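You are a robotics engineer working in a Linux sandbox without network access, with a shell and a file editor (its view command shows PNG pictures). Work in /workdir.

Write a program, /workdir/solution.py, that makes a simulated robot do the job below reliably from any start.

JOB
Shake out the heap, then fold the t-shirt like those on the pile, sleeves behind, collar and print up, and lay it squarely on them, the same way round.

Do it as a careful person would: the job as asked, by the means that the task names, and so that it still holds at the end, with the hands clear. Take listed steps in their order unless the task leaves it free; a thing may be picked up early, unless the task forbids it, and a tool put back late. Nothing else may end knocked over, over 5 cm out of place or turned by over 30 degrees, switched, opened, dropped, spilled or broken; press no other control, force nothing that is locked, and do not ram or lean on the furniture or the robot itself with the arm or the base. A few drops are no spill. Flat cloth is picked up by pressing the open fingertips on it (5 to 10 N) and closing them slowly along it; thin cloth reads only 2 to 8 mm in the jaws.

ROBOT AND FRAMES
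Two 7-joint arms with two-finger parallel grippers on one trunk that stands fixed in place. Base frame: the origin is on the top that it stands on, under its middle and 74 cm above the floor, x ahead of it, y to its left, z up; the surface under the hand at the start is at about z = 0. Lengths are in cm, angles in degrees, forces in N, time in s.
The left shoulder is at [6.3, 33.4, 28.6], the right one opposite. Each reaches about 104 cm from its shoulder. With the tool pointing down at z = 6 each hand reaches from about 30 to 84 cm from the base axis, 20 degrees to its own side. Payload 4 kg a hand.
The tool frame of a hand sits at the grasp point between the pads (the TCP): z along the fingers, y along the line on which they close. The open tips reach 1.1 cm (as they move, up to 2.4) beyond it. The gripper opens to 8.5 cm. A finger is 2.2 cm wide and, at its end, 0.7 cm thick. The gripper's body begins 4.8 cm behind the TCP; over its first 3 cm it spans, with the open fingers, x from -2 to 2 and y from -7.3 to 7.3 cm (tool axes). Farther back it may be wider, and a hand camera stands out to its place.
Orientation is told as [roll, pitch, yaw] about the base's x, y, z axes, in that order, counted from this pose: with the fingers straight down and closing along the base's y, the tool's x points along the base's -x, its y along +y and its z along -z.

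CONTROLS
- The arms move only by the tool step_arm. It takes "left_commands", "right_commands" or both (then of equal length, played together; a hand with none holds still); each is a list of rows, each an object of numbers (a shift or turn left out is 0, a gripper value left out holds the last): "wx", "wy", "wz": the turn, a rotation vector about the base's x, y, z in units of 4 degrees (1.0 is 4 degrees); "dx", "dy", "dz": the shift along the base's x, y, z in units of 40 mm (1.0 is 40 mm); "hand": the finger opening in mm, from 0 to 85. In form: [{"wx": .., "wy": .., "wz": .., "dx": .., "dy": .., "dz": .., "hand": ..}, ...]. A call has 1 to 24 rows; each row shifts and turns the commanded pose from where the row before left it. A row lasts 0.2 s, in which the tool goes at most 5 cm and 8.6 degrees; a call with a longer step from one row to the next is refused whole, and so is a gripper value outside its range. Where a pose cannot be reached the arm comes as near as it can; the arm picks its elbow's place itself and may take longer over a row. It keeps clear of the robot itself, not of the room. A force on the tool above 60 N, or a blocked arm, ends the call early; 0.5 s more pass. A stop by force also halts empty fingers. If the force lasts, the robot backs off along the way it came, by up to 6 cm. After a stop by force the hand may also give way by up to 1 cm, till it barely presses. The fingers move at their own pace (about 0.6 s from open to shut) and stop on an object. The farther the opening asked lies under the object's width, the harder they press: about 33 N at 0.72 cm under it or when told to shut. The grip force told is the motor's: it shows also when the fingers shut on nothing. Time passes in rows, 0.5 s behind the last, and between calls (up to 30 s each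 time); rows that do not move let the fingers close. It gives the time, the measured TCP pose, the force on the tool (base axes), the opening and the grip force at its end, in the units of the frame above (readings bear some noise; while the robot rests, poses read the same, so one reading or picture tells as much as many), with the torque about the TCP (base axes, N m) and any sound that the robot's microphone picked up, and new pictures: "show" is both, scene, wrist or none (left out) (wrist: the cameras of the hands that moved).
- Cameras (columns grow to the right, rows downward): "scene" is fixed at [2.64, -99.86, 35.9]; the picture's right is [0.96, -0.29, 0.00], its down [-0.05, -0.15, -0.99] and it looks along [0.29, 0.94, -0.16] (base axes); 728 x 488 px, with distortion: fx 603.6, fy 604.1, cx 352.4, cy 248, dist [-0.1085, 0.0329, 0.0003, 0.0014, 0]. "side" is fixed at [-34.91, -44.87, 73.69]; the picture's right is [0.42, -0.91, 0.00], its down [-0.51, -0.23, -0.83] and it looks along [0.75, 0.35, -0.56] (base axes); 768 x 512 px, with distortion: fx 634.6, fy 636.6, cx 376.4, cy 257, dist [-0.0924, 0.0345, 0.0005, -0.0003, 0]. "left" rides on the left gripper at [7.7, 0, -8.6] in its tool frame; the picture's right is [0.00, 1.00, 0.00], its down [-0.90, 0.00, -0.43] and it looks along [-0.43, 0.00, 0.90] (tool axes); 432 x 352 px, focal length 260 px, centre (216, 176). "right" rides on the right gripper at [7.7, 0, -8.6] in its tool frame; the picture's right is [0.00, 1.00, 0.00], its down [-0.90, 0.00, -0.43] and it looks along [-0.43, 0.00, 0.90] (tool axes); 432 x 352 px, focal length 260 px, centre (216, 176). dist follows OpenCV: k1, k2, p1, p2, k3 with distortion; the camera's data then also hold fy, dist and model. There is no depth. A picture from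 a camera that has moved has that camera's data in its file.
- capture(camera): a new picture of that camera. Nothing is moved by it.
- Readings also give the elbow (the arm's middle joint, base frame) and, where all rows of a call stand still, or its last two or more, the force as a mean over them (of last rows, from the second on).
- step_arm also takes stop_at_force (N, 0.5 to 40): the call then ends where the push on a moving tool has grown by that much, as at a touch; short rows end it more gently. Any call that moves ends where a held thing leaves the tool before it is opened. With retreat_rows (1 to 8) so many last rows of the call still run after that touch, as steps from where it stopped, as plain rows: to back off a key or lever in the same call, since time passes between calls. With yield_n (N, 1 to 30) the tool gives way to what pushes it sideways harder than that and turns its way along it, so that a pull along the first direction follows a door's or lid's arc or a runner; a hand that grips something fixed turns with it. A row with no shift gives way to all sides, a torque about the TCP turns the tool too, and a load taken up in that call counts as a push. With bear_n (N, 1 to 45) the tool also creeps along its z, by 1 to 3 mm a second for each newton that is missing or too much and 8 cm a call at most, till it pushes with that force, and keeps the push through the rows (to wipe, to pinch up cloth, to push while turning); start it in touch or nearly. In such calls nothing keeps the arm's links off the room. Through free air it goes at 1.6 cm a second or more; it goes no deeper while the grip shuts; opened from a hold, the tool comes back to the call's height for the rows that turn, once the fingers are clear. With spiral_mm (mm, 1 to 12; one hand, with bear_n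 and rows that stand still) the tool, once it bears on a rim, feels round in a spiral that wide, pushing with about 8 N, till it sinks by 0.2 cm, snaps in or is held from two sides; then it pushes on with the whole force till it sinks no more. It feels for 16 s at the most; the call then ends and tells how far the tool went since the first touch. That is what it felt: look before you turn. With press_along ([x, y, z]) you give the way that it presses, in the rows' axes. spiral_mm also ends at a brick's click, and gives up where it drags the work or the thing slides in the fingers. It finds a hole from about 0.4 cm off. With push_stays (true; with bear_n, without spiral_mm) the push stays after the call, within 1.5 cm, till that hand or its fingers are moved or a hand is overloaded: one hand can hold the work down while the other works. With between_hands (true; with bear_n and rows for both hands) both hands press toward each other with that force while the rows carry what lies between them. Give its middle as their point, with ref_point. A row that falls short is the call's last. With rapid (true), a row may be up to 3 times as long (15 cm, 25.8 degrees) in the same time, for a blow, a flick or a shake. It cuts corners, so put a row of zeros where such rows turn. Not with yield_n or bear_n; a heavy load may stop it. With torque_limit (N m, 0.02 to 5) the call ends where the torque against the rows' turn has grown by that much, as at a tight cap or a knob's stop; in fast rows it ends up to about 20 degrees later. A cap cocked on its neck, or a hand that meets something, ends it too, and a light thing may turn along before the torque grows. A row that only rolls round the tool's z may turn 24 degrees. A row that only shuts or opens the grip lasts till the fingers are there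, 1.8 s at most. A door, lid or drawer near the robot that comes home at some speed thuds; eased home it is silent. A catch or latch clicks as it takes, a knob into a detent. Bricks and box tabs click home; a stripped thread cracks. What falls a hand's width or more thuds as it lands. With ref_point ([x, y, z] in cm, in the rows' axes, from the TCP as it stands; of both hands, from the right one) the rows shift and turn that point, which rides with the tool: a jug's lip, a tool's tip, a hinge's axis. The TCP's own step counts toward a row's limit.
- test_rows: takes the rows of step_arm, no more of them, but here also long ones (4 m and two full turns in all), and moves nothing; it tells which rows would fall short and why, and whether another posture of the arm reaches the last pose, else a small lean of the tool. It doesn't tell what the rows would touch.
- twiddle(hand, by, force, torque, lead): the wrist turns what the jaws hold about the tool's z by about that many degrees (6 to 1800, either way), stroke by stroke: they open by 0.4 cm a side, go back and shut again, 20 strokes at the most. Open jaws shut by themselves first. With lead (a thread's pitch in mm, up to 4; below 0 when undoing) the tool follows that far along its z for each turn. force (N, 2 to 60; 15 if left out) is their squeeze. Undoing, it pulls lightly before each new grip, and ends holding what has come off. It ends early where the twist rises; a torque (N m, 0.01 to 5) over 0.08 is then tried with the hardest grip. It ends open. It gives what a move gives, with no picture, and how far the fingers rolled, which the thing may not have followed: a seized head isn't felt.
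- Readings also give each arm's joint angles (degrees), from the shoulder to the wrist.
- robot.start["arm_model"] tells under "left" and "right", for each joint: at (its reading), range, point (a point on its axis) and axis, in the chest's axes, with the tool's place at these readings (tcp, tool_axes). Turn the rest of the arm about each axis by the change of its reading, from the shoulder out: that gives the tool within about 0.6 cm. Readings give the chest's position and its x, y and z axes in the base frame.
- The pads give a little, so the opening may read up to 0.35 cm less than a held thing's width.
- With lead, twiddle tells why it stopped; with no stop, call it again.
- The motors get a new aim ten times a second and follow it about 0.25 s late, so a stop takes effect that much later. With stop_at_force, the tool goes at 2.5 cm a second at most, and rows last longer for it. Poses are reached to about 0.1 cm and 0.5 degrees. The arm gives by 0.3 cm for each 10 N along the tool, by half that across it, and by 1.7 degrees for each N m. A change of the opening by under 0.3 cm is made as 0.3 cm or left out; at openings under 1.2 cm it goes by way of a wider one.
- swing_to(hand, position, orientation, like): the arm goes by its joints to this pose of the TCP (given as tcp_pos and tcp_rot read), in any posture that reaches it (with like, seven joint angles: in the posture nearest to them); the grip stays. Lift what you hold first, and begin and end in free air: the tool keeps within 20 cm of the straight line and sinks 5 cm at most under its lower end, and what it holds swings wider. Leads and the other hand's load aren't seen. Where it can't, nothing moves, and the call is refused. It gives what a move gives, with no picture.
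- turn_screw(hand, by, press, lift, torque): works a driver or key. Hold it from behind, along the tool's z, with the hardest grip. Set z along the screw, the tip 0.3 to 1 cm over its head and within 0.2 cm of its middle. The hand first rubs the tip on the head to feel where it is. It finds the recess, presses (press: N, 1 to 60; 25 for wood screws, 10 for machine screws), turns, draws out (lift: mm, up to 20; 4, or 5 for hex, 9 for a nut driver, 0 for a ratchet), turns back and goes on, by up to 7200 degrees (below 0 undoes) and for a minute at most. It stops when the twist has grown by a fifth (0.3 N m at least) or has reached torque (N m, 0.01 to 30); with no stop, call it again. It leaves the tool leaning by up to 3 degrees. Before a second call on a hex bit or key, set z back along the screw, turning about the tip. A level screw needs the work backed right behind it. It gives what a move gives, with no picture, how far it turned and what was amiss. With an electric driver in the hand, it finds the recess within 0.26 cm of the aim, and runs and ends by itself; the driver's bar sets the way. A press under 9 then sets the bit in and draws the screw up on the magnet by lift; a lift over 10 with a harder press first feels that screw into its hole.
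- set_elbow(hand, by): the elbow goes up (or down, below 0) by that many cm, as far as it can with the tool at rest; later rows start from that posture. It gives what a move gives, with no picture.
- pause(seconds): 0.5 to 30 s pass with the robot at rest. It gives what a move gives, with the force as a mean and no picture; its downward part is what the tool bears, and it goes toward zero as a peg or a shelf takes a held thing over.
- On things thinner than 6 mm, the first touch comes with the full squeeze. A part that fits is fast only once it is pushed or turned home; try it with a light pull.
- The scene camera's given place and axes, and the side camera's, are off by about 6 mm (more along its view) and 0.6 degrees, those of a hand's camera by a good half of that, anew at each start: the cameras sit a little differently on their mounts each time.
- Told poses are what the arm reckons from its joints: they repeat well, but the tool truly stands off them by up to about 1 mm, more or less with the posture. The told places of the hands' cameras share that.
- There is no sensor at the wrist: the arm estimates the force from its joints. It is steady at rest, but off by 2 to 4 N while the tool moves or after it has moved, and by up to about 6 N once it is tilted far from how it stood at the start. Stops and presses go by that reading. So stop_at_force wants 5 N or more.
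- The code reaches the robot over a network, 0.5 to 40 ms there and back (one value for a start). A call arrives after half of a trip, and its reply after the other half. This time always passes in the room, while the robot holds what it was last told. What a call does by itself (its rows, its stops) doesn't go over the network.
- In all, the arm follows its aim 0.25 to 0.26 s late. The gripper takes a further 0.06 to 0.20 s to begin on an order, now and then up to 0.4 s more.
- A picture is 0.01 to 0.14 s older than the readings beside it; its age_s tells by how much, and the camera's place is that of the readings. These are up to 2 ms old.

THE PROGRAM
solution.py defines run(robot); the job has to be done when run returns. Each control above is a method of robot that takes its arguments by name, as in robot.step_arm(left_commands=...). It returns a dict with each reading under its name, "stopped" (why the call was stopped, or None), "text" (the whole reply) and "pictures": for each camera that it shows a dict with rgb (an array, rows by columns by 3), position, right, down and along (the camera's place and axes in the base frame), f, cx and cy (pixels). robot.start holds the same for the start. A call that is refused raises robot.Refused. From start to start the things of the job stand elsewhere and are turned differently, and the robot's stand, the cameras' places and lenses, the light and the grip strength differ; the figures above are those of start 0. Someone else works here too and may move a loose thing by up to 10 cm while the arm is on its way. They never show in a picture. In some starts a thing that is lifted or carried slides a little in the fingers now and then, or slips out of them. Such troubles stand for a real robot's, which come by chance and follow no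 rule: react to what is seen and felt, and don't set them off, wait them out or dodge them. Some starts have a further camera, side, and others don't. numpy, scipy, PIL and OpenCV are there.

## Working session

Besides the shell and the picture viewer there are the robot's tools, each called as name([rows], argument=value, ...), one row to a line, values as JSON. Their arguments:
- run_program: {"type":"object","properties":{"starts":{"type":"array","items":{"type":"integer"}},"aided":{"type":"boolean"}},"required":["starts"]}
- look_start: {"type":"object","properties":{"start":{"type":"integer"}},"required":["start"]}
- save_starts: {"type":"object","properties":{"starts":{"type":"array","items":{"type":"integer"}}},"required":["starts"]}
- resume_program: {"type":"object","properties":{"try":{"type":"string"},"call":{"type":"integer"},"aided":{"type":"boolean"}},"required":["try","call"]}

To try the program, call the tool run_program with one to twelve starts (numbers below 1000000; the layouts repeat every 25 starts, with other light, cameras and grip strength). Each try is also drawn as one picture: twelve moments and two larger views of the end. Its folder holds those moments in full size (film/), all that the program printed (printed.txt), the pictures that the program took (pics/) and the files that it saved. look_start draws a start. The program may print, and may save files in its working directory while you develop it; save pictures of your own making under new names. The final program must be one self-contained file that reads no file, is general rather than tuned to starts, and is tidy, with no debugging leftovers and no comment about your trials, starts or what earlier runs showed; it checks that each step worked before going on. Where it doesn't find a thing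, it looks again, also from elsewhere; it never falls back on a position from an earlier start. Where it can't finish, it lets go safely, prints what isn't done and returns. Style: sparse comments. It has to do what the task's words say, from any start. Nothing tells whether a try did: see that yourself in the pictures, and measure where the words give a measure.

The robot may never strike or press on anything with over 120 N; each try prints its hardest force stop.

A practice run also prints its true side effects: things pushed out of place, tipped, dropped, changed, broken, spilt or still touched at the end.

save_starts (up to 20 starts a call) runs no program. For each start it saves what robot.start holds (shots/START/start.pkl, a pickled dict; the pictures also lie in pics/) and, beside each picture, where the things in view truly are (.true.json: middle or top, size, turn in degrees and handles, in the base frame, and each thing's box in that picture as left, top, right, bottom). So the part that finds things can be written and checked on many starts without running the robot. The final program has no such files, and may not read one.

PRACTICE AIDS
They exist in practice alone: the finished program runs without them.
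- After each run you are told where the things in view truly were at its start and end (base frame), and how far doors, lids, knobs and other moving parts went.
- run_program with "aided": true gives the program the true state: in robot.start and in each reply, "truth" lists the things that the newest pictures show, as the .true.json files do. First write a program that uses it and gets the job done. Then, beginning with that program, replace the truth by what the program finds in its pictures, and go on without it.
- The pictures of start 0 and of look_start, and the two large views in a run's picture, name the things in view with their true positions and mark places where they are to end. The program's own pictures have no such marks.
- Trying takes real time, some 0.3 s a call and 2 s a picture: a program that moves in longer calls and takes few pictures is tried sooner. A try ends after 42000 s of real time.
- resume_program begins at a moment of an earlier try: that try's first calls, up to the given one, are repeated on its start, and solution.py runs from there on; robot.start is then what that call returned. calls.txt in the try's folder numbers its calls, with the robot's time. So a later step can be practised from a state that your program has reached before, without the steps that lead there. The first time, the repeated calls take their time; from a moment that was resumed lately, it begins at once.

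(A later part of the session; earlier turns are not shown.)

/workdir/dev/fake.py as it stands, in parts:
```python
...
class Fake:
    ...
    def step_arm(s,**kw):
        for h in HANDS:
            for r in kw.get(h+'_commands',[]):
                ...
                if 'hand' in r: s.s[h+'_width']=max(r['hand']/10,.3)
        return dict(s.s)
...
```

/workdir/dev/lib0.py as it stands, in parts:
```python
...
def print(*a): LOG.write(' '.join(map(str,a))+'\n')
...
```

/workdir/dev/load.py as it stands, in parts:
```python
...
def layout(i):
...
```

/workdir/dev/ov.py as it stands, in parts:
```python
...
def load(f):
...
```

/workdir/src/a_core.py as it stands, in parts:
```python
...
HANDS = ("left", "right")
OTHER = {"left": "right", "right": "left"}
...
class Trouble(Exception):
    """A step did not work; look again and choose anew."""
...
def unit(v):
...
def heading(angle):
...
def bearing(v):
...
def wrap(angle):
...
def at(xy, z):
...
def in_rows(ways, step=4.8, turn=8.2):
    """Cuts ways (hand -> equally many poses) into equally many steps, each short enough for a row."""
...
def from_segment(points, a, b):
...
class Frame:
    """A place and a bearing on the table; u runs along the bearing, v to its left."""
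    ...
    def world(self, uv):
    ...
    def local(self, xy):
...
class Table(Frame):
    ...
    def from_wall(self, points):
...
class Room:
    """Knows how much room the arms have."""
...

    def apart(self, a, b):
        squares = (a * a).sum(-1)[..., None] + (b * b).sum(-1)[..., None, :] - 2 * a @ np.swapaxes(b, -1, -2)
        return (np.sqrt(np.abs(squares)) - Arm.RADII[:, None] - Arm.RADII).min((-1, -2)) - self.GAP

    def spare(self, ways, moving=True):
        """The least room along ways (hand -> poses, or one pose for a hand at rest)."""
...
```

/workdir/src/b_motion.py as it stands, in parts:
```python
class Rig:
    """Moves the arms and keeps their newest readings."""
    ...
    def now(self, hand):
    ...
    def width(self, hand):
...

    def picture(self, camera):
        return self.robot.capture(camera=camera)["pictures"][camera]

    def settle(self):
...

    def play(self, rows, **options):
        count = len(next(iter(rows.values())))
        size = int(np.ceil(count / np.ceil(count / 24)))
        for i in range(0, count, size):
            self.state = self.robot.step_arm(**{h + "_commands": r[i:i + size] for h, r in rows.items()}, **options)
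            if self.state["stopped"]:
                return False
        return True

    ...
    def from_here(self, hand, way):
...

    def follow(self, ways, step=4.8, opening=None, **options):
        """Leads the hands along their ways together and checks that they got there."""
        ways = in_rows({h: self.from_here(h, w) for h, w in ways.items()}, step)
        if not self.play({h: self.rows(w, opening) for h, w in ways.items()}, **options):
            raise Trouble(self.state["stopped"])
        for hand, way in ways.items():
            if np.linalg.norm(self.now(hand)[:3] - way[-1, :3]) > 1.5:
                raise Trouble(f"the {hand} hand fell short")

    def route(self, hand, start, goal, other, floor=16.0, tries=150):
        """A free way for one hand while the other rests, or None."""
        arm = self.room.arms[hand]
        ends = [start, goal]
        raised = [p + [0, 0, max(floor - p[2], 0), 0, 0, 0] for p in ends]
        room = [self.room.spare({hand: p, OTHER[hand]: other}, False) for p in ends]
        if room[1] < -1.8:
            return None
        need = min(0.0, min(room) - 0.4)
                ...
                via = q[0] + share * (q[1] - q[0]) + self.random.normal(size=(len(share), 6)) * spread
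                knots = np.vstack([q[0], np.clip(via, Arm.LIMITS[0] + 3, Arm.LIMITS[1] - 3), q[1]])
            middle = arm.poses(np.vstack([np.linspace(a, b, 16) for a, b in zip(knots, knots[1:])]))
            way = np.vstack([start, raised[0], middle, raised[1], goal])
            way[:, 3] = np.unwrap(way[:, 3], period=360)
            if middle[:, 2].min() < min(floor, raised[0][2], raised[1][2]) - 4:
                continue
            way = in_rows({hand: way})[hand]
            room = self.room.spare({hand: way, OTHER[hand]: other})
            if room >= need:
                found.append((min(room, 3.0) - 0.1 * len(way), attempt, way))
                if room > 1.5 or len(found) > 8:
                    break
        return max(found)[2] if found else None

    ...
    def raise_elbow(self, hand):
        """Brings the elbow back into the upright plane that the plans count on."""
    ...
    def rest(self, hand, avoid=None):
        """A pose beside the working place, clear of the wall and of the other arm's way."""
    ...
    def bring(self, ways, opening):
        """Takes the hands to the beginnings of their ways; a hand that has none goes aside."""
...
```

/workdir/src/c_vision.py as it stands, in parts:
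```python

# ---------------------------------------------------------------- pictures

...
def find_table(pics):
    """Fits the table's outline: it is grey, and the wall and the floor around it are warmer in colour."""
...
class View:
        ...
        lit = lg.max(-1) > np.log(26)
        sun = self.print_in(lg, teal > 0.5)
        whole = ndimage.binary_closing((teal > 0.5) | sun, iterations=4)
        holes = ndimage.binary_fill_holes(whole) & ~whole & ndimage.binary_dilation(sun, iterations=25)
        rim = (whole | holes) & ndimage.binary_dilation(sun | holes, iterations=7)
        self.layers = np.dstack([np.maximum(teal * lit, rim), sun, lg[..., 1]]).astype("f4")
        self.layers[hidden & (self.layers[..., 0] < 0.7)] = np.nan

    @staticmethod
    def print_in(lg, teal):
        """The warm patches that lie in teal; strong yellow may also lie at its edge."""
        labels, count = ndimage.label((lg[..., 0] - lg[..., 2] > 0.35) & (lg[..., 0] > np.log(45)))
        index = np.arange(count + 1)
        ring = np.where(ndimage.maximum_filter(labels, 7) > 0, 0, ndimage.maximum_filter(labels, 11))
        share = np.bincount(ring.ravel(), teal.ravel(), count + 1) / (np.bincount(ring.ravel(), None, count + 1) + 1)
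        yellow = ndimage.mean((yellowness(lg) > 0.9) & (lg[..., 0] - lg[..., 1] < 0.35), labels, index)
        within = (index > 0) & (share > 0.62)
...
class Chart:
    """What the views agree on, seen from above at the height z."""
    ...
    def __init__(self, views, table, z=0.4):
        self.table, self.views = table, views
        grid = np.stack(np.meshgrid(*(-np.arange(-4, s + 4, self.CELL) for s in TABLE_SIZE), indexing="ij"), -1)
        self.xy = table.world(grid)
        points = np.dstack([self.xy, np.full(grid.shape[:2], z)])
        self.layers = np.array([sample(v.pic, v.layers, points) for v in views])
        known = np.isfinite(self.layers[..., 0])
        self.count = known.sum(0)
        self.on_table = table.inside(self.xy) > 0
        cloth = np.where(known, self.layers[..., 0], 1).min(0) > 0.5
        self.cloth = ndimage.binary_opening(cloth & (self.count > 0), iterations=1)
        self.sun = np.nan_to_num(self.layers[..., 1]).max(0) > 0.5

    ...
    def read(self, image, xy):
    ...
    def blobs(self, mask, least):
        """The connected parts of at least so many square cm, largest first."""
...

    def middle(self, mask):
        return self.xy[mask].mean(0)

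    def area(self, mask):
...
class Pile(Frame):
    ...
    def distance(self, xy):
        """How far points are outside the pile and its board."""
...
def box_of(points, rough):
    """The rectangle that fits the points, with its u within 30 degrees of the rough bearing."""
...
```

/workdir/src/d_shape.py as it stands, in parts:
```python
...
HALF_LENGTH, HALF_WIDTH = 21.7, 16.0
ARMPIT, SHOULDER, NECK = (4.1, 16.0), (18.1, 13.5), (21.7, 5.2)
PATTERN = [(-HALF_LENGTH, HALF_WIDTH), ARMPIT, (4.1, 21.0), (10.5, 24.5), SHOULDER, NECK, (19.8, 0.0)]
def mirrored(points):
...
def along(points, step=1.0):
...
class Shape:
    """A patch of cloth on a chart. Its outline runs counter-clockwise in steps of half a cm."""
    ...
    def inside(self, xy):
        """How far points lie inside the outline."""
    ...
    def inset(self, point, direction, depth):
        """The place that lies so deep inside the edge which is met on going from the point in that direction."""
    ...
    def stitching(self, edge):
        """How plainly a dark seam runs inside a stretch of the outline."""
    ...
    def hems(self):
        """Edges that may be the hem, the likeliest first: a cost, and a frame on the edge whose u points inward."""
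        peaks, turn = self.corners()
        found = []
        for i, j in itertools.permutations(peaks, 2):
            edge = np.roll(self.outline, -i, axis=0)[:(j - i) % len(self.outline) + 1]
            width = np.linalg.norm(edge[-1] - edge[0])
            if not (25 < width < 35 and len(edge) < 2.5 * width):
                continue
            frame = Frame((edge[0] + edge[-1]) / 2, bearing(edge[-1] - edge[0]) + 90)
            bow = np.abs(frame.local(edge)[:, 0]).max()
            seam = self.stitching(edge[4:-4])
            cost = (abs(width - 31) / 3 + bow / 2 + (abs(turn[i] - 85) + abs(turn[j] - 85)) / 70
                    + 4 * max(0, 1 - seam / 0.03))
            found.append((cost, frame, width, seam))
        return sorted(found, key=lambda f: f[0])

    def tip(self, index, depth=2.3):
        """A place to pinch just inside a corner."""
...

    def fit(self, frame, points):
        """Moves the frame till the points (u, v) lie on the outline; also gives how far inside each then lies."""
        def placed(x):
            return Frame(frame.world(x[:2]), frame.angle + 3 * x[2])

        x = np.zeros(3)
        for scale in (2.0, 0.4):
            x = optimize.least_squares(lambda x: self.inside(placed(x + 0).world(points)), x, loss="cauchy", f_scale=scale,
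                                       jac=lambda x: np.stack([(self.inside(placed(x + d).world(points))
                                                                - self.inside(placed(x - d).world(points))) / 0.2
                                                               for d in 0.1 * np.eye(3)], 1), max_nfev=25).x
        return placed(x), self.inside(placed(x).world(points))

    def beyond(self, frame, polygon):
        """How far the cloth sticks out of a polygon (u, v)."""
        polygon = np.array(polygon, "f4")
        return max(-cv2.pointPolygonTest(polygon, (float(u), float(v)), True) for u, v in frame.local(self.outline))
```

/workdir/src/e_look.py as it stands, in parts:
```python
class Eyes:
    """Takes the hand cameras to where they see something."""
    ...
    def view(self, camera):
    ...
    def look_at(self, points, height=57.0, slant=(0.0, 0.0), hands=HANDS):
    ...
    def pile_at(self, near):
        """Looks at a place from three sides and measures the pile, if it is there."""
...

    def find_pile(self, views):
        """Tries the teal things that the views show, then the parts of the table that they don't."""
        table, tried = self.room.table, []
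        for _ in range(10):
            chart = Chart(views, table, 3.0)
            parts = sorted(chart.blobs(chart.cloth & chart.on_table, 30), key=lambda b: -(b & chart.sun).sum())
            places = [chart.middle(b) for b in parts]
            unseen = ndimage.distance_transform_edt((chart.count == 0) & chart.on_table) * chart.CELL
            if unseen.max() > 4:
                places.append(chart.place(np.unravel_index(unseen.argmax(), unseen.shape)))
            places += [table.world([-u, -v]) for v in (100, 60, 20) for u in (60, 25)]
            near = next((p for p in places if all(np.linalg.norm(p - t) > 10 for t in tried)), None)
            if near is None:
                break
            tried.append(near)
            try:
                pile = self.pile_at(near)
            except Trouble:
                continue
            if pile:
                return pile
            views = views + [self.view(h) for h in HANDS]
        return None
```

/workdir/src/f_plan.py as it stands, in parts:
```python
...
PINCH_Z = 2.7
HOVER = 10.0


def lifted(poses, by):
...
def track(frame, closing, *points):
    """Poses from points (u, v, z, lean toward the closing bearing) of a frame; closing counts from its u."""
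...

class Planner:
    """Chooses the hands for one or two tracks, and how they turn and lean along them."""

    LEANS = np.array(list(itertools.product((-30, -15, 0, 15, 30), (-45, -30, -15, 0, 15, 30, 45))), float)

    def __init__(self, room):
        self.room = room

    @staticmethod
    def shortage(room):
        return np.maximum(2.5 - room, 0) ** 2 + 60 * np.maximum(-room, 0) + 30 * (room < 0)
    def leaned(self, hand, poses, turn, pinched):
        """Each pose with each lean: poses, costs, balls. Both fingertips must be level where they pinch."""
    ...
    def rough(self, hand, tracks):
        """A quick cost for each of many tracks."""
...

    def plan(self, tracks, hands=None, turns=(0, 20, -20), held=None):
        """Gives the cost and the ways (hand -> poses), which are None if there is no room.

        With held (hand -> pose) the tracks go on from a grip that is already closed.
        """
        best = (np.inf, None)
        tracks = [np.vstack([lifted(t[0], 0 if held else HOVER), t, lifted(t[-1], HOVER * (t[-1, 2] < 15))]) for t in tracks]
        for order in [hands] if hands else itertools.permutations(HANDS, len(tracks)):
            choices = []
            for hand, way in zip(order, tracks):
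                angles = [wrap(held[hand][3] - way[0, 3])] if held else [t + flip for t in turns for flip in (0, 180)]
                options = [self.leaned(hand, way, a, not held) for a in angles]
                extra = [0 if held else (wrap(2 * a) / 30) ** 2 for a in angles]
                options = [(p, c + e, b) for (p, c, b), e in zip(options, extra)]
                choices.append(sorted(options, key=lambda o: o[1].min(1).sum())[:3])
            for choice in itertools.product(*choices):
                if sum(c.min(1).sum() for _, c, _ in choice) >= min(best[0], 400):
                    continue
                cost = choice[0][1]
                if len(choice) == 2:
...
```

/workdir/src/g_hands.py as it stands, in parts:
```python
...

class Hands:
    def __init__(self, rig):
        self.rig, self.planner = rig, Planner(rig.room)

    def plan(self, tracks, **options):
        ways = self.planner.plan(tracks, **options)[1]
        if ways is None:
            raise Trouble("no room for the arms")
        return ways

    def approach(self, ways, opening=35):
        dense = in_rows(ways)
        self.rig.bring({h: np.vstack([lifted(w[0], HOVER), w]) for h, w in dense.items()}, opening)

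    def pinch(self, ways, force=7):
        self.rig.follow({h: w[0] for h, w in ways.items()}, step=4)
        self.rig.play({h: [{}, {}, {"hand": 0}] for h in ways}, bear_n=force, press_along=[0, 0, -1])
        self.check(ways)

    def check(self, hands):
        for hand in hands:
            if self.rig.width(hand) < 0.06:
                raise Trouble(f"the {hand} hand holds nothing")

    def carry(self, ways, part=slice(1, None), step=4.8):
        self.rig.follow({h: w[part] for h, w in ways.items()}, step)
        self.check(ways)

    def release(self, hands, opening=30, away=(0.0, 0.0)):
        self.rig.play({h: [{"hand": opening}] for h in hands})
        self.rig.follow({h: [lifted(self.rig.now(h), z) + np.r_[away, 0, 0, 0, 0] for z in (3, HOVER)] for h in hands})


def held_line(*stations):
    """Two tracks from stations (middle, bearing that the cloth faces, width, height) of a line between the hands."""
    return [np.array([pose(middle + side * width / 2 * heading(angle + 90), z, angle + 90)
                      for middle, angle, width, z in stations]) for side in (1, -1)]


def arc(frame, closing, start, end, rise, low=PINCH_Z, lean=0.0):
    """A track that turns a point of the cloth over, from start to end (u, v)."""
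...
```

```bash
cd /workdir; python3 - <<'E'
p='src/a_core.py';s=open(p).read()
s=s.replace('''    def apart(self, a, b):''','''    def around(self, points):
        """How far points are from the wall, the mast and the arms' bases."""
        rods = self.FIXED + [(at(arm.shoulder, 0), arm.shoulder, 6.0) for arm in self.arms.values()]
        return np.min([self.table.from_wall(points)] + [from_segment(points, a, b) - r for a, b, r in rods], 0)

    def hanging(self, way):
        """The room that a folded shirt has as it hangs from a hand on its way."""
        side = heading(way[:, 3]).T
        points = np.array([np.c_[way[:, :2] + s * side, way[:, 2] - z] for s in (-8, 0, 8) for z in (4, 12, 21)])
        return min(self.around(points).min() - 1.5, self.table.inside(way).min() + 4)

    def apart(self, a, b):''')
open(p,'w').write(s)

p='src/b_motion.py';s=open(p).read()
a=s.index("    def play(self");b=s.index("    @staticmethod")
s=s[:a]+'''    def play(self, rows, **options):
        """Gives why the rows were stopped, or None."""
        self.state = self.robot.step_arm(**{h + "_commands": r for h, r in rows.items()}, **options)
        return self.state["stopped"]

'''+s[b:]
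a=s.index("    def follow(self");b=s.index("    def route(")
s=s[:a]+'''    def follow(self, ways, step=4.8, opening=None):
        """Leads the hands along their ways together, also on past a slip, and checks that they got there."""
        ways = in_rows({h: self.from_here(h, w) for h, w in ways.items()}, step)
        count = len(next(iter(ways.values()))) - 1
        size = int(np.ceil(count / np.ceil(count / 24)))
        for i in range(0, count, size):
            part = {h: w[i:i + size + 1] for h, w in ways.items()}
            holding = [h for h in HANDS if self.holds(h)]
            stopped = self.play({h: self.rows(w, opening) for h, w in part.items()})
            if stopped:
                self.settle()
                if all(map(self.holds, holding)):
                    raise Trouble(stopped)
                done = i + sum(np.linalg.norm(w[:, :3] - self.now(h)[:3], axis=1) for h, w in part.items()).argmin()
                return self.follow({h: w[min(done + 1, count):] for h, w in ways.items()}, step, opening)
        for hand, way in ways.items():
            if np.linalg.norm(self.now(hand)[:3] - way[-1, :3]) > 1.5:
                raise Trouble(f"the {hand} hand fell short")

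'''+s[b:]
s=s.replace('''    def picture(self''','''    def holds(self, hand):
        return 0.06 < self.width(hand) < 4.5 and self.state[hand + "_finger_force"] > 3

    def picture(self''')
s=s.replace("floor=16.0, tries=150):","floor=16.0, tries=150, loaded=False):")
s=s.replace('''            room = self.room.spare({hand: way, OTHER[hand]: other})
''','''            room = min(self.room.spare({hand: way, OTHER[hand]: other}), self.room.hanging(way) if loaded else 99)
''')
open(p,'w').write(s)

p='src/c_vision.py';s=open(p).read()
s=s.replace('''    def middle(self, mask):''','''    def behind(self, pile):
        """Where the pile stands, or hides the table from one of the views."""
        eyes = [np.array(view.pic["position"]) for view in self.views]
        places = [self.xy] + [self.xy + (e[:2] - self.xy) * (pile.top - self.z) / (e[2] - self.z) for e in eyes]
        return np.min([pile.distance(xy) for xy in places], 0) < -1.5

    def middle(self, mask):''').replace("self.table, self.views = table, views","self.table, self.views, self.z = table, views, z")
open(p,'w').write(s)

p='src/e_look.py';s=open(p).read()
a=s.index("    def find_pile(self")
s=s[:a]+'''    def search(self, inspect, ignore=None):
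        """Inspects the teal things in sight, then the parts of the table that aren't, till something is found."""
        table, tried = self.room.table, []
        views = [self.view(camera) for camera in self.rig.robot.start["pictures"]]
        for _ in range(10):
            chart = Chart(views, table, 3.0)
            wanted = chart.on_table & (ignore.distance(chart.xy) > 0 if ignore else True)
            parts = sorted(chart.blobs(chart.cloth & wanted, 30), key=lambda b: 0 if ignore else -(b & chart.sun).sum())
            places = [chart.middle(b) for b in parts]
            unseen = ndimage.distance_transform_edt((chart.count == 0) & wanted) * chart.CELL
            if unseen.max() > 4:
                places.append(chart.place(np.unravel_index(unseen.argmax(), unseen.shape)))
            places += [table.world([-u, -v]) for v in (60, 100, 20) for u in (60, 25)]
            near = next((p for p in places if all(np.linalg.norm(p - t) > 10 for t in tried)), None)
            if near is None:
                break
            tried.append(near)
            try:
                found = inspect(near)
            except Trouble:
                continue
            if found:
                return found
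            views += [self.view(h) for h in HANDS]
        return None

    def shirt_at(self, places, z=0.4):
        """The outline of the loose shirt at about these places, from as many views as it takes to see all round it."""
        places, pile = np.atleast_2d(places), self.room.pile
        near, views = places.mean(0), []
        height = np.clip(28 + 1.2 * np.linalg.norm(places - near, axis=1).max(), 46, 57)
        for slant in ((0, 0), (0, 0), (0, 0.25), (0, -0.25), (0.25, 0)):
            views.append(self.look_at(np.c_[places, np.zeros(len(places))], height, slant))
            chart = Chart(views, self.room.table, z)
            parts = chart.blobs(chart.cloth & ~chart.behind(pile), 40)
            parts = [b for b in parts if pile.distance(chart.middle(b)) > 3 or np.linalg.norm(chart.middle(b) - near) < 10]
            if not parts:
                return None
            unseen = ndimage.binary_dilation(parts[0], iterations=2) & (chart.count == 0) & chart.on_table
            if unseen.sum() < 25:
                break
            places = chart.xy[ndimage.binary_dilation(unseen, iterations=12)]
            places = places[::len(places) // 20]
        return Shape(chart, parts[0])

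    def confirm(self, shape, hands):
        """Checks from close by that the cloth still lies as it did."""
        for hand in hands:
            chart = Chart([self.view(hand)], self.room.table, shape.chart.z)
            near = np.linalg.norm(chart.xy - self.rig.now(hand)[:2], axis=-1) < 9
            near &= (chart.count > 0) & ~chart.behind(self.room.pile)
            missing = near & ~chart.cloth & (shape.depth > 1.2)
            extra = near & chart.cloth & (shape.depth < -1.2 - 0.6 * (shape.area < 600))
            if chart.area(missing) > 6 or chart.area(extra) > 25:
                raise Trouble("the shirt has been moved")
'''
open(p,'w').write(s)

p='src/d_shape.py';s=open(p).read()
s=s.replace('''            seam = self.stitching(edge[4:-4])
            cost = (abs(width - 31) / 3 + bow / 2 + (abs(turn[i] - 85) + abs(turn[j] - 85)) / 70
                    + 4 * max(0, 1 - seam / 0.03))
            found.append((cost, frame, width, seam))
''','''            cost = (abs(width - 31) / 2 + bow / 2 + (abs(turn[i] - 75) + abs(turn[j] - 75)) / 60
                    + 2.5 * max(0, 1 - self.stitching(edge[4:-4]) / 0.04))
            found.append((cost, frame, width))
''').replace("a cost, and a frame on the edge whose u points inward.","a cost, a frame whose u points inward, the width.")
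a=s.index("    def fit(self");b=s.index("    def beyond(")
s=s[:a]+'''    def fit(self, frame, points):
        """Moves the frame till the points (u, v) lie on the outline."""
        def placed(x):
            return Frame(frame.world(x[:2]), frame.angle + 3 * x[2])

        def off(x):
            return self.inside(placed(x).world(points)).astype(float)

        def slopes(x):
            return np.stack([(off(x + d) - off(x - d)) / 0.2 for d in 0.1 * np.eye(3)], 1)

        x = np.zeros(3)
        for scale in (2.0, 0.4):
            x = optimize.least_squares(off, x, slopes, loss="cauchy", f_scale=scale, max_nfev=25).x
        return placed(x)

'''+s[b:]
s+='''

class Spread:
    """How well an outline agrees with a flat shirt that has the given sides (1, -1) folded in to half a width."""

    def __init__(self, shape, guess, folded, half):
        edges, tops, limits, self.folded = [], [], [], folded
        for side in (1, -1):
            if side in folded:
                edge, top = [(-18, half), (17, half)], [(20.3, half - 1)]
                limit = [(-HALF_LENGTH, half), (0, half), (7, half + 6), (14, half + 6), (20, half)]
            else:
                edge, top, limit = [(-18, HALF_WIDTH), (1, HALF_WIDTH)], [SHOULDER], PATTERN[:-2]
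            edges.append(along(edge) * [1, side])
            tops.append(along(top + PATTERN[-2:], 0.5) * [1, side])
            limits.append((np.array(limit + PATTERN[-2:]) * [1, side])[::side])
        self.frame = shape.fit(guess, np.vstack(edges + tops))
        self.sides = {s: shape.inside(self.frame.world(e)) for s, e in zip((1, -1), edges)}
        top = shape.inside(self.frame.world(np.vstack(tops)))
        self.hem = shape.inside(self.frame.world(along([(-HALF_LENGTH, 2 - half), (-HALF_LENGTH, half - 2)])))
        self.beyond = shape.beyond(self.frame, np.vstack(limits))
        off = np.concatenate([*self.sides.values(), top])
        self.misfit, self.missing = np.minimum(np.abs(off), 2.5).mean(), -off.min()
        self.good = self.misfit < 0.65 and self.missing < 2.0 and self.beyond < 2.5 and self.hem.min() > -3.0
'''
open(p,'w').write(s)

p='src/g_hands.py';s=open(p).read()
a=s.index("class Hands");b=s.index("def held_line")
tail=s[b:]
s=s[:a]+'''class Hands:
    """Pinches, carries and lets go."""

    def __init__(self, rig, eyes):
        self.rig, self.eyes = rig, eyes

    def approach(self, ways, shape, opening=35):
        self.rig.bring({h: np.vstack([lifted(w[0], HOVER), w]) for h, w in in_rows(ways).items()}, opening)
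        self.eyes.confirm(shape, ways)

    def pinch(self, ways, force=7):
        self.rig.follow({h: w[0] for h, w in ways.items()}, step=4)
        press = dict(bear_n=force, press_along=[0, 0, -1]) if force else {}
        self.rig.play({h: [{}, {}, {"hand": 0}] for h in ways}, **press)
        self.check(ways)

    def check(self, hands):
        for hand in hands:
            if self.rig.width(hand) < 0.06:
                raise Trouble(f"the {hand} hand holds nothing")

    def carry(self, ways, part=slice(1, None), step=4.8):
        self.rig.follow({h: w[part] for h, w in ways.items()}, step)

    def stretch(self, most):
        """Draws the hands apart till the cloth is taut, and eases it again."""
        left, right = (self.rig.now(h)[:2] for h in HANDS)
        gain = (most - np.linalg.norm(left - right)) / 2
        out = {h: s * np.r_[unit(left - right), 0, 0, 0, 0] for h, s in zip(HANDS, (1, -1))}
        if gain > 0.5:
            ways = in_rows({h: [self.rig.now(h), self.rig.now(h) + gain * d] for h, d in out.items()}, 1.0)
            if self.rig.play({h: self.rig.rows(w) for h, w in ways.items()}, stop_at_force=7):
                self.rig.follow({h: self.rig.now(h) - EASE * d for h, d in out.items()})

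    def shake(self):
        rows = [{"dz": z} for z in (-1.8, 0, 1.8, 0)] * 2
        self.rig.play({h: rows for h in HANDS}, rapid=True)

    def release(self, hands, opening=30, away=(0.0, 0.0)):
        self.rig.play({h: [{"hand": opening}] for h in hands})
        self.rig.follow({h: [lifted(self.rig.now(h), z) + np.r_[away, 0, 0, 0, 0] for z in (3, HOVER)] for h in hands})

    def let_go(self):
        """Sets down whatever the hands hold, opens them and lifts them clear."""
        rig = self.rig
        rig.settle()
        holding = [h for h in HANDS if rig.holds(h)]
        drop = min([rig.now(h)[2] - 6 for h in holding], default=0)
        for drop in np.arange(drop, 2, -4):
            ways = in_rows({h: [rig.now(h), lifted(rig.now(h), -drop * (h in holding))] for h in HANDS}, 2.0)
            if rig.room.spare(ways) > -1.5:
                rig.play({h: rig.rows(ways[h]) for h in holding}, stop_at_force=10)
                break
        shut = [h for h in HANDS if rig.width(h) < 2.5 or h in holding]
        if shut:
            rig.play({h: [{"hand": max(35, 10 * rig.width(h) + 20)}] for h in shut})
        low = [h for h in HANDS if rig.now(h)[2] < 12]
        if low:
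            rig.follow({h: lifted(rig.now(h), 14 - rig.now(h)[2]) for h in low})
'''
open(p,'w').write(s)
p='src/f_plan.py';s=open(p).read()
s=s.replace("class Planner:",tail+"\n\nclass Planner:").replace("HOVER = 10.0\n","HOVER = 10.0\nEASE = 1.5\n")
open(p,'w').write(s)
E
cat > src/h_job.py <<'E'


# ---------------------------------------------------------------- the moves, as tracks

SLEEVE_GRIP = (14.6, 16.2)
HEM_GRIP = 1.7
HEM_TO = 19.0
EDGE_GRIP, EDGE_OPENING, EDGE_LEAN, EDGE_END = 1.5, 60, 0.0, 3.0


def line_of(p, q, frame):
    """The middle of two pinches, the bearing across them, that bearing turned to the frame's, and their distance."""
    angle = bearing(p - q) - 90
    return (p + q) / 2, angle, angle + wrap(frame.angle - angle), np.linalg.norm(p - q)


def hem_tracks(p, q, inward, frame):
    """Lifts the shirt by its hem till it hangs free, and draws it down onto the frame; p ends on the frame's left."""
    middle, start, end, span = line_of(p, q, frame)
    peeled, top = middle + 8 * inward, frame.world((25.5, 0))
    down = [(frame.world((u, 0)), end, span + 1.5, z) for u, z in ((25.5, 47), (11.5, 34), (-3.5, 19), (-15.5, 7), (-20.5, 3))]
    return held_line((middle, start, span, PINCH_Z), (peeled, start, span + 1.5, 16),
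                     ((peeled + top) / 2, (start + end) / 2, span + 1.5, 34), *down)


def drape(frame, angle, span):
    return [(frame.world((u, 0)), angle, span, z) for u, z in ((-15, 37), (0, 21), (17, 3.5))]


def tip_tracks(p, q, frame, widest):
    """Lifts the shirt by two tips, spreads it in the air and draws it down onto the frame."""
    middle, start, end, span = line_of(p, q, frame)
    top = frame.world((-15, 0))
    return held_line((middle, start, span, PINCH_Z), (middle, start, span, 14), ((middle + top) / 2, (start + end) / 2, span, 28),
                     (top, end, span, 37), *drape(frame, end, max(widest, span)))


def side_tracks(frame, side, half, grips):
    """Turns a side in; the grips (u, v) at the hem and the sleeve are given as for the left side."""
    return [arc(frame, -90 * side, (u, side * v), (u, side * (2 * line - v)), 0.8 * (v - line), 3.3, 25)
            for (u, v), line in zip(grips, (half - 0.7, half - 0.1))]


def hem_fold_tracks(frame, grips, half):
    return [arc(frame, 0, (u, v), (HEM_TO - HEM_GRIP, np.sign(v) * (half - 2.4)), 15, 4.5, 20) for u, v in grips]


def pick_track(frame, height):
    """Peels the folded shirt up by its fold; the frame is on the fold's middle."""
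    return track(frame, 0, (EDGE_GRIP, 0, 4), (7, 0, 14), (14, 0, height))


def place_track(pile, height):
    end = -pile.length / 2 + EDGE_END
    return track(pile, 180, (14, 0, height), (13, 0, pile.top + 24), (3, 0, pile.top + 14.5, EDGE_LEAN / 2),
                 (end, 0, pile.top + 4.5, EDGE_LEAN))


class Places:
    """Knows the frames in which a shirt can be spread, folded and taken away."""

    def __init__(self, room, planner):
        self.room, self.planner, self.known = room, planner, {}
        self.half = room.pile.width / 2
        ground = along(mirrored([(-23, 0), (-23, 17), (3, 17), (5, 21), (12, 22), (19, 14), (23, 5), (23, 0)]), 4)
        frames = [Frame((x, y), a) for x in range(22, 56, 3) for y in range(-24, 25, 3) for a in range(0, 360, 15)]
        xy = np.array([f.world(ground) for f in frames])
        free = np.minimum(room.around(np.dstack([xy, np.zeros(xy.shape[:2])])), room.pile.distance(xy))
        free = np.minimum(free, room.table.inside(xy) - 2).min(1)
        self.frames = [f for f, gap in zip(frames, free) if gap > 0]
        self.costs = 2 * np.maximum(3 - free[free > 0], 0) ** 2
        self.pile = room.pile
        for move, steps in ((1, [0, 6]), (2, [0, 6]), (3, [0, 6]), (0, [3, 7])):
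            tracks = np.array([self.moves(f)[move] for f in self.frames])[:, :, steps]
            cost = [[planner.rough(h, tracks[:, i]) for h in HANDS] for i in (0, 1)]
            self.costs += np.minimum(cost[0][0] + cost[1][1], cost[0][1] + cost[1][0])
            keep = np.argsort(self.costs)[:max(60, (self.costs < 150).sum())]
            self.frames, self.costs = [self.frames[i] for i in keep], self.costs[keep]

    def moves(self, frame):
        p, q = frame.world([(-12, 14.7), (-12, -14.7)])
        return [hem_tracks(p, q, frame.u, frame),
                *(side_tracks(frame, s, self.half, [(-20, 14.8), SLEEVE_GRIP]) for s in (1, -1)),
                hem_fold_tracks(frame, [(-20, s * (self.half - 2)) for s in (1, -1)], self.half)]

    def cost(self, frame):
        """The cost of all moves in a frame; infinite if there is no room for one of them."""
        if frame not in self.known:
            total = 0
            for tracks in self.moves(frame)[::-1]:
                total += self.planner.plan(tracks)[0] if total < np.inf else 0
            self.known[frame] = total
        return self.known[frame]

    def best(self, options):
        """The cheapest of options (cost, bearing, frame -> tracks) in any frame: the frame and the ways, or None."""
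        centres, angles = np.array([f.centre for f in self.frames]), np.array([f.angle for f in self.frames])
        costs = np.array([self.costs + extra + (wrap(angles - angle) / 14) ** 2 for extra, angle, _ in options])
        found = []
        for _ in range(40):
            k, i = np.unravel_index(costs.argmin(), costs.shape)
            if len(found) == 3 or costs[k, i] == np.inf:
                break
            frame, (extra, angle, tracks) = self.frames[i], options[k]
            cost, ways = self.planner.plan(tracks(frame)) if self.cost(frame) < np.inf else (np.inf, None)
            if ways:
                found.append((cost + self.cost(frame) + extra + (wrap(frame.angle - angle) / 14) ** 2, i, k, frame, ways))
            near = (np.linalg.norm(centres - frame.centre, axis=1) < 5) * 10.0 + 4
            costs[k] += near * (np.abs(wrap(angles - frame.angle)) < 10) * (0.3 if ways else 1)
            costs[k, i] = np.inf
        return min(found)[3:] if found else None


# ---------------------------------------------------------------- the job

class Job:
    """Looks, tells how far the shirt has come, and makes the next move."""

    def __init__(self, robot):
        self.room = Room(robot.start, find_table(list(robot.start["pictures"].values())))
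        self.rig = Rig(robot, self.room)
        self.eyes, self.planner = Eyes(self.rig), Planner(self.room)
        self.hands = Hands(self.rig, self.eyes)
        self.places = self.expected = self.frame = None
        self.folded, self.halved = frozenset(), False
        self.history = []

    def repeats(self, move):
        """How often this move was made since the last move of another kind."""
        return len(list(itertools.takewhile(move.__eq__, self.history[::-1])))

    def plan(self, tracks, **options):
        ways = self.planner.plan(tracks, **options)[1]
        if ways is None:
            raise Trouble("no room for the arms")
        return ways

    def expect(self, frame, points=mirrored(PATTERN)):
        self.expected = frame.world(np.array(points) * 1.05)

    def find_pile(self):
        known = self.room.pile
        pile = (known and self.eyes.pile_at(known.centre)) or self.eyes.search(self.eyes.pile_at)
        if pile is None:
            raise Trouble("the pile was not found")
        self.room.pile = pile
        if self.places is None or np.linalg.norm(pile.centre - self.places.pile.centre) > 2:
            self.places = Places(self.room, self.planner)

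    def find_shirt(self):
        shape = self.expected is not None and self.eyes.shirt_at(self.expected, 1.5 if self.halved else 0.4)
        shape = shape or self.eyes.search(self.eyes.shirt_at, self.room.pile)
        if shape is None:
            raise Trouble("the shirt was not found")
        self.expected = shape.outline[::len(shape.outline) // 16]
        return shape

    def spread(self, shape):
        """The flat or partly folded shirt that the outline shows, or None."""
        half = self.room.pile.width / 2
        guesses = [(Frame(f.world((HALF_LENGTH, 0)), f.angle), frozenset()) for _, f, _ in shape.hems()[:2]]
        if self.frame:
            for folded in {self.folded, self.folded | {1}, self.folded | {-1}}:
                middle = self.frame.world((0, -3.8 * sum(folded)))
                guesses += [(self.frame, folded), (Frame(self.frame.centre + shape.centre - middle, self.frame.angle), folded)]
        spreads = [s for s in (Spread(shape, *guess, half) for guess in guesses) if s.good]
        return min(spreads, key=lambda s: s.misfit, default=None)

    def step(self):
        """Makes one move; tells whether the job is done."""
        if self.places is None:
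            self.find_pile()
        shape = self.find_shirt()
        if self.halved and self.is_halved(shape):
            return self.stack(shape)
        spread = self.spread(shape)
        self.halved = False
        self.frame, self.folded = (spread.frame, spread.folded) if spread else (None, frozenset())
        face_up = shape.chart.area(shape.sun) > 25
        if spread is None:
            self.unfold(shape, face_up)
        elif not self.folded and (face_up or self.places.cost(self.frame) == np.inf):
            hem = Frame(self.frame.world((-HALF_LENGTH, 0)), self.frame.angle)
            self.lay_by_hem(shape, hem, 2 * HALF_WIDTH, face_up) or self.unfold(shape, face_up)
        elif len(self.folded) < 2:
            self.fold_side(shape, -1 if 1 in self.folded else 1)
        else:
            side = max(spread.sides, key=lambda s: spread.sides[s].max())
            if spread.sides[side].max() > 1.8 and self.repeats("tuck") < 3:
                self.tuck(shape, side)
            else:
                self.fold_hem(shape)
        return False

    def unfold(self, shape, face_up):
        """Takes the hem if it shows, else the two outermost tips; draws the shirt into reach where need be."""
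        hems = [h for h in shape.hems() if h[0] < 4.2 and self.repeats("hem") < 3]
        if hems and self.lay_by_hem(shape, *hems[0][1:], face_up):
            return
        peaks, turn = shape.corners(30)
        pairs = list(itertools.combinations(peaks, 2))
        doubt = 0.04 * min(self.repeats("tips"), 4)
        worth = [np.linalg.norm(shape.outline[i] - shape.outline[j]) * self.rig.random.normal(1, doubt)
                 + 0.02 * (turn[i] + turn[j]) for i, j in pairs]
        for k in np.argsort(worth)[::-1][:1 + 3 * self.repeats("draw")]:
            if self.shake_out(shape, *map(shape.tip, pairs[k])):
                return
        self.draw(shape)

    def shake_out(self, shape, p, q):
        table = self.room.table
        p, q = sorted((p, q), key=lambda xy: table.local(xy)[1])
        if self.planner.plan([t[:2] for t in tip_tracks(p, q, table, 0)])[1] is None:
            return False
        found = self.places.best([(extra, bearing(a - b) - 90, lambda f, a=a, b=b: tip_tracks(a, b, f, 44))
                                  for extra, a, b in ((0, p, q), (150, q, p))])
        if found is None:
            return False
        frame, ways = found
        self.history.append("tips")
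        self.hands.approach(ways, shape)
        self.hands.pinch(ways)
        self.expect(frame, mirrored([(-17, 18), (18, 24)]))
        self.hands.carry(ways, slice(1, 4))
        self.hands.stretch(44)
        self.hands.shake()
        held = {h: self.rig.now(h) for h in sorted(HANDS, key=lambda h: -frame.local(self.rig.now(h))[1])}
        span = np.linalg.norm(held["left"][:2] - held["right"][:2])
        down = self.planner.plan(held_line(*drape(frame, frame.angle, span)), hands=tuple(held), held=held)[1]
        self.hands.carry(down or {h: w[4:] for h, w in ways.items()}, slice(0, None))
        self.hands.release(ways)
        return True

    def lay_by_hem(self, shape, hem, width, flip):
        corners = []
        for side in (1, -1):
            corner = hem.world((3, side * (width / 2 - 2)))
            corner = shape.inset(corner, side * hem.v, 1.5)
            corners.append(shape.inset(corner, -hem.u, 1.3 + 0.3 * self.repeats("hem")))
        p, q = corners[::-1] if flip else corners
        if self.planner.plan([t[:2] for t in hem_tracks(p, q, hem.u, hem)])[1] is None:
            return False
        found = self.places.best([(0, bearing(p - q) - 90, lambda f: hem_tracks(p, q, hem.u, f))])
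        if found is None:
            return False
        frame, ways = found
        self.history.append("hem")
        self.hands.approach(ways, shape)
        self.hands.pinch(ways)
        self.expect(frame)
        self.hands.carry(ways, slice(1, 4))
        self.hands.carry(ways, slice(4, None))
        self.hands.release(ways)
        return True

    def draw(self, shape):
        """Draws the shirt over the table to the working place: a heap by its top, anything flatter by its front edge."""
        self.history.append("draw")
        shift = np.mean([f.centre for f in self.places.frames[:20]], 0) - shape.centre
        if np.linalg.norm(shift) < 6:
            shift = 10 * heading(self.rig.random.uniform(0, 360))
        heap = shape.area < 450 and self.repeats("draw") < 2
        peaks = sorted(shape.corners(25)[0], key=lambda i: -shape.outline[i] @ shift)
        for grip in [shape.centre] * heap + [shape.tip(i) for i in peaks] + [shape.centre]:
            top = heap and grip is shape.centre
            low, high = (6, 9) if top else (PINCH_Z, 5)
            line = track(Frame(grip, bearing(shift)), 0, (0, 0, low),
                         *[(s * np.linalg.norm(shift), 0, high) for s in (0.1, 0.5, 0.9)], (np.linalg.norm(shift), 0, low))
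            ways = self.planner.plan([line], turns=(0, 30, -30, 60, -60, 90))[1]
            if ways:
                self.hands.approach(ways, shape, 70 if top else 35)
                self.hands.pinch(ways, 0 if top else 7)
                self.expected = self.expected + shift
                self.hands.carry(ways)
                self.hands.release(ways, 70 if top else 35)
                return
        raise Trouble("the shirt is out of reach")

    def turn_over(self, shape, tracks, step):
        ways = self.plan(tracks)
        self.hands.approach(ways, shape)
        self.hands.pinch(ways)
        self.hands.carry(ways, step=step)
        self.hands.release(ways)

    def fold_side(self, shape, side):
        frame, move = self.frame, f"side {side}"
        deeper = 0.3 * min(self.repeats(move), 2)
        corner = shape.inset(frame.world((-19, side * 13)), -frame.u, 1.9)
        corner = shape.inset(corner, side * frame.v, 1.2 + deeper)
        sleeve = shape.inset(frame.world(np.multiply(SLEEVE_GRIP, (1, side))), frame.u, 1.6 + deeper)
        self.history.append(move)
        self.turn_over(shape, side_tracks(frame, side, self.room.pile.width / 2, frame.local([corner, sleeve]) * [1, side]), 3)

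    def tuck(self, shape, side):
        """Turns in a sleeve that sticks out of the folded side."""
        self.history.append("tuck")
        frame, half = self.frame, self.room.pile.width / 2
        u, v = max(frame.local(shape.outline) * [1, side], key=lambda uv: uv[1]) - [0, 1.2]
        self.turn_over(shape, [arc(frame, -90 * side, (u, side * v), (u, side * min(2 * half - v - 3, half - 4)), 4, 4.0, 20)], 3)

    def fold_hem(self, shape):
        frame, half = self.frame, self.room.pile.width / 2
        corners = [shape.inset(frame.world((-18, s * (half - 2))), s * frame.v, 2.0) for s in (1, -1)]
        corners = [shape.inset(c, -frame.u, HEM_GRIP + 0.3 * min(self.repeats("half"), 2)) for c in corners]
        self.history.append("half")
        self.halved = True
        self.turn_over(shape, hem_fold_tracks(frame, frame.local(corners), half), 3.5)
        self.expect(frame, mirrored([(-2, half + 1), (22, half + 1)]))

    def is_halved(self, shape):
        pile = self.room.pile
        self.box, (length, width) = box_of(shape.chart.xy[shape.mask], self.frame.angle)
        return abs(length - pile.length) < 3.5 and abs(width - pile.width) < 3.5 and shape.area > 0.8 * length * width

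    def stack(self, shape):
        """Carries the folded shirt by its fold and lays it face up on the pile."""
        self.history.append("stack")
        self.find_pile()
        pile, rig = self.room.pile, self.rig
        fold = Frame(shape.inset(self.box.world((-9, 0)), -self.box.u, 0), self.box.angle)
        hand, pick, over, place = self.plan_stacking(fold, pile)
        self.hands.approach({hand: np.vstack([pick, over, place])}, shape, EDGE_OPENING)
        self.hands.pinch({hand: pick})
        self.hands.carry({hand: pick})
        rig.follow({hand: over}, 4)
        self.hands.check([hand])
        rig.follow({hand: place[1:]}, 3)
        self.hands.release([hand], 50, -pile.u * 1.0)
        return True

    def plan_stacking(self, fold, pile):
        options = []
        for hand, flip, height in itertools.product(HANDS, (0, 180), (31, 38)):
            tracks = pick_track(fold, height), place_track(pile, height)
            (cost, pick), (more, place) = (self.planner.plan([t], hands=(hand,), held={hand: t[0] + [0, 0, 0, flip, 0, 0]},
                                                             pinched=t is tracks[0]) for t in tracks)
            if pick and place:
                options.append((cost + more + height / 3, len(options), hand, pick[hand], place[hand]))
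        for _, _, hand, pick, place in sorted(options):
            other = self.rig.rest(OTHER[hand], np.vstack([pick, place]))
            over = self.rig.route(hand, pick[-1], place[0], other, pick[-1, 2], loaded=True)
            if over is not None:
                return hand, pick, over, place
        raise Trouble("no way to the pile")


def run(robot):
    job, trouble = Job(robot), None
    for hand in HANDS:
        job.rig.raise_elbow(hand)
    for _ in range(MOST_MOVES):
        try:
            if job.step():
                return
        except (Trouble, robot.Refused) as error:
            trouble = error
            job.hands.let_go()
    print(f"Not done: the shirt is not folded and on the pile ({trouble}).")


MOST_MOVES = 30
E
python3 - <<'E'
p='/workdir/src/f_plan.py';s=open(p).read()
s=s.replace("turns=(0, 20, -20), held=None):","turns=(0, 20, -20), held=None, pinched=False):").replace("self.leaned(hand, way, a, not held)","self.leaned(hand, way, a, pinched or not held)")
open(p,'w').write(s)
E
cat > dev/t.py <<'E'
exec(open('/workdir/dev/load.py').read())
for i in map(int,sys.argv[1:]):
    s,room,heap=layout(i);t0=time.time();P=Places(room,Planner(room));print(i,room.pile.centre,room.pile.angle,len(P.frames),f'{time.time()-t0:.1f}s',[(f.centre.astype(int).tolist(),int(f.angle),int(c)) for f,c in zip(P.frames[:5],P.costs)])
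    t0=time.time();print('   ',[round(float(P.cost(f))) if P.cost(f)<1e9 else 'x' for f in P.frames[:5]],f'{time.time()-t0:.1f}s')
E
python3 - <<'E'
import shutil
for n in range(112,124):
    import os;os.makedirs(f'/workdir/runs/010_start{n-100}',exist_ok=True);shutil.copy(f'/workdir/runs/014_start{n}/layout.pkl',f'/workdir/runs/010_start{n-100}/layout.pkl')
E
python3 dev/t.py 0 1 2 15
```

```text
0 [ 15.7 -56.9] 11.0 1654 52.1s [([40, 6], 255, 5), ([40, -12], 90, 5), ([43, -12], 90, 5), ([40, 9], 270, 5), ([40, -9], 90, 5)]
    ['x', 226, 208, 235, 235] 16.0s
1 [ 28.1 -40.4] 39.0 73 3.0s [([28, 3], 300, 11), ([37, -3], 135, 12), ([40, -6], 135, 13), ([31, 3], 300, 14), ([25, 3], 285, 14)]
    [176, 162, 112, 'x', 'x'] 18.5s
2 [-23.7 -11.9] -19.72149301993671 487 17.9s [([40, 12], 225, 5), ([37, 12], 225, 6), ([37, 15], 225, 6), ([40, 9], 225, 6), ([37, 9], 225, 6)]
    [138, 78, 84, 'x', 92] 11.7s
15 [ 38.8 -49.6] 48.0 274 10.7s [([34, -9], 165, 9), ([34, -6], 150, 9), ([28, -6], 270, 9), ([28, -3], 285, 10), ([34, -9], 45, 10)]
    [188, 76, 127, 'x', 109] 18.1s
```

```bash
cd /workdir; cut -c1-75 runs/013_start300/log.txt | head -32; cat > dev/t2.py <<'E'
exec(open('/workdir/dev/load.py').read())
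import cProfile,pstats
s,room,heap=layout(15)
pr=cProfile.Profile();pr.enable();P=Places(room,Planner(room));[P.cost(f) for f in P.frames[:3]];pr.disable();pstats.Stats(pr).sort_stats('tottime').print_stats(12)
E
python3 dev/t2.py | cut -c1-140 | tail -18; nproc; echo $OMP_NUM_THREADS
```

```text
#1 [1s t=0.8] set_elbow/0 _run_code>run>raise_elbow  l [54.3, 3.0, 30.2] F[
#2 [4s t=5.4] swing_to/7 _run_code>run>raise_elbow  r [33.8, -31.0, 36.3] F
#3 [7s t=9.6] step_arm/15 approach>bring>travel  r [33.2, -24.6, 24.9] F[0.
#4 [10s t=13.1] step_arm/15 approach>bring>travel  r [29.1, -21.1, 12.6] F[
#5 [14s t=18.3] step_arm/23 approach>bring>travel  l [18.6, -3.6, 12.7] F[-
#6 [26s t=19.5] step_arm/3 _run_code>run>pinch  l [18.4, -3.6, 2.8] F[-0.2,
#7 [81s t=21.8] step_arm/3 _run_code>run>pinch  l [18.4, -3.8, 2.8] F[0.1, 
#8 [166s t=25.5] step_arm/14 _run_code>run>carry  l [58.0, 20.7, 36.6] F[0.
#9 [243s t=28.2] step_arm/10 _run_code>run>carry  l [25.9, 20.5, 3.6] F[2.9
#10 [276s t=29.4] step_arm/1 _run_code>run>release  l [26.0, 20.6, 3.6] F[2
#11 [302s t=30.5] step_arm/3 _run_code>run>release  l [26.0, 20.5, 13.5] F[
#12 [308s t=33.6] step_arm/8 look_at>bring>travel  l [37.3, 3.4, 40.3] F[0.
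#13 [310s t=36.7] step_arm/9 look_at>bring>travel  r [25.2, -52.0, 30.0] F[
#14 [311s t=37.7] pause/0 look>look_at>settle  
#15 capture left look_at>view>picture
LOOK 1 0 [[50.3, 17.5, 0.3], [50.1, -12.7, 0.2], [25.1, -20.5, 0.8], [26.0,
hem 29.20066224439457
#16 [316s t=43.1] step_arm/17 approach>bring>travel  r [49.6, -12.3, 12.7] 
#17 [319s t=45.9] step_arm/8 approach>bring>travel  l [49.9, 16.9, 12.8] F[
#18 [325s t=47.0] step_arm/3 _run_code>run>pinch  l [49.8, 17.0, 2.7] F[0.6
#19 [351s t=48.8] step_arm/3 _run_code>run>pinch  l [49.9, 16.9, 2.6] F[-0.
#20 [425s t=52.4] step_arm/12 _run_code>run>carry  l [17.0, 15.4, 46.7] F[-
#21 capture scene run>view>picture
#22 [509s t=56.6] step_arm/14 _run_code>run>carry  l [62.9, 15.4, 3.0] F[0.
#23 [545s t=58.4] step_arm/1 _run_code>run>release  l [62.9, 15.4, 3.0] F[0
#24 [562s t=60.3] step_arm/3 _run_code>run>release  l [63.0, 15.4, 12.9] F[
#25 [565s t=63.5] step_arm/9 look_at>bring>travel  r [37.4, -3.4, 40.3] F[-
#26 [568s t=67.5] step_arm/17 look_at>bring>travel  l [25.0, 52.1, 30.0] F[
#27 [569s t=68.5] pause/0 look>look_at>settle  
#28 capture right look_at>view>picture
LOOK 2 2 [[64.3, 15.7, 0.4], [65.3, -16.8, 0.6], [35.4, -17.4, 0.5], [33.5,
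grips [-18.6  15.2] [10.6 17.9]
   Ordered by: internal time
   List reduced from 147 to 12 due to restriction <12>

   ncalls  tottime  percall  cumtime  percall filename:lineno(function)
    12377    4.534    0.000    4.534    0.000 {method 'reduce' of 'numpy.ufunc' objects}
     1119    4.448    0.004    4.448    0.004 {method 'argmin' of 'numpy.ndarray' objects}
     1469    4.375    0.003    4.766    0.003 /workdir/src/a_core.py:223(apart)
     2676    3.469    0.001    6.002    0.002 /workdir/src/a_core.py:96(from_segment)
      155    2.071    0.013    7.797    0.050 /workdir/src/f_plan.py:65(smoothest)
      893    0.749    0.001    0.752    0.001 /workdir/src/a_core.py:112(local)
      445    0.705    0.002    0.705    0.002 {built-in method numpy._core._multiarray_umath.c_einsum}
      445    0.560    0.001   10.057    0.023 /workdir/src/a_core.py:197(alone)
      445    0.479    0.001    1.928    0.004 /workdir/src/a_core.py:171(body)
     9378    0.300    0.000    1.357    0.000 /workdir/src/f_plan.py:28(arc)


2
```

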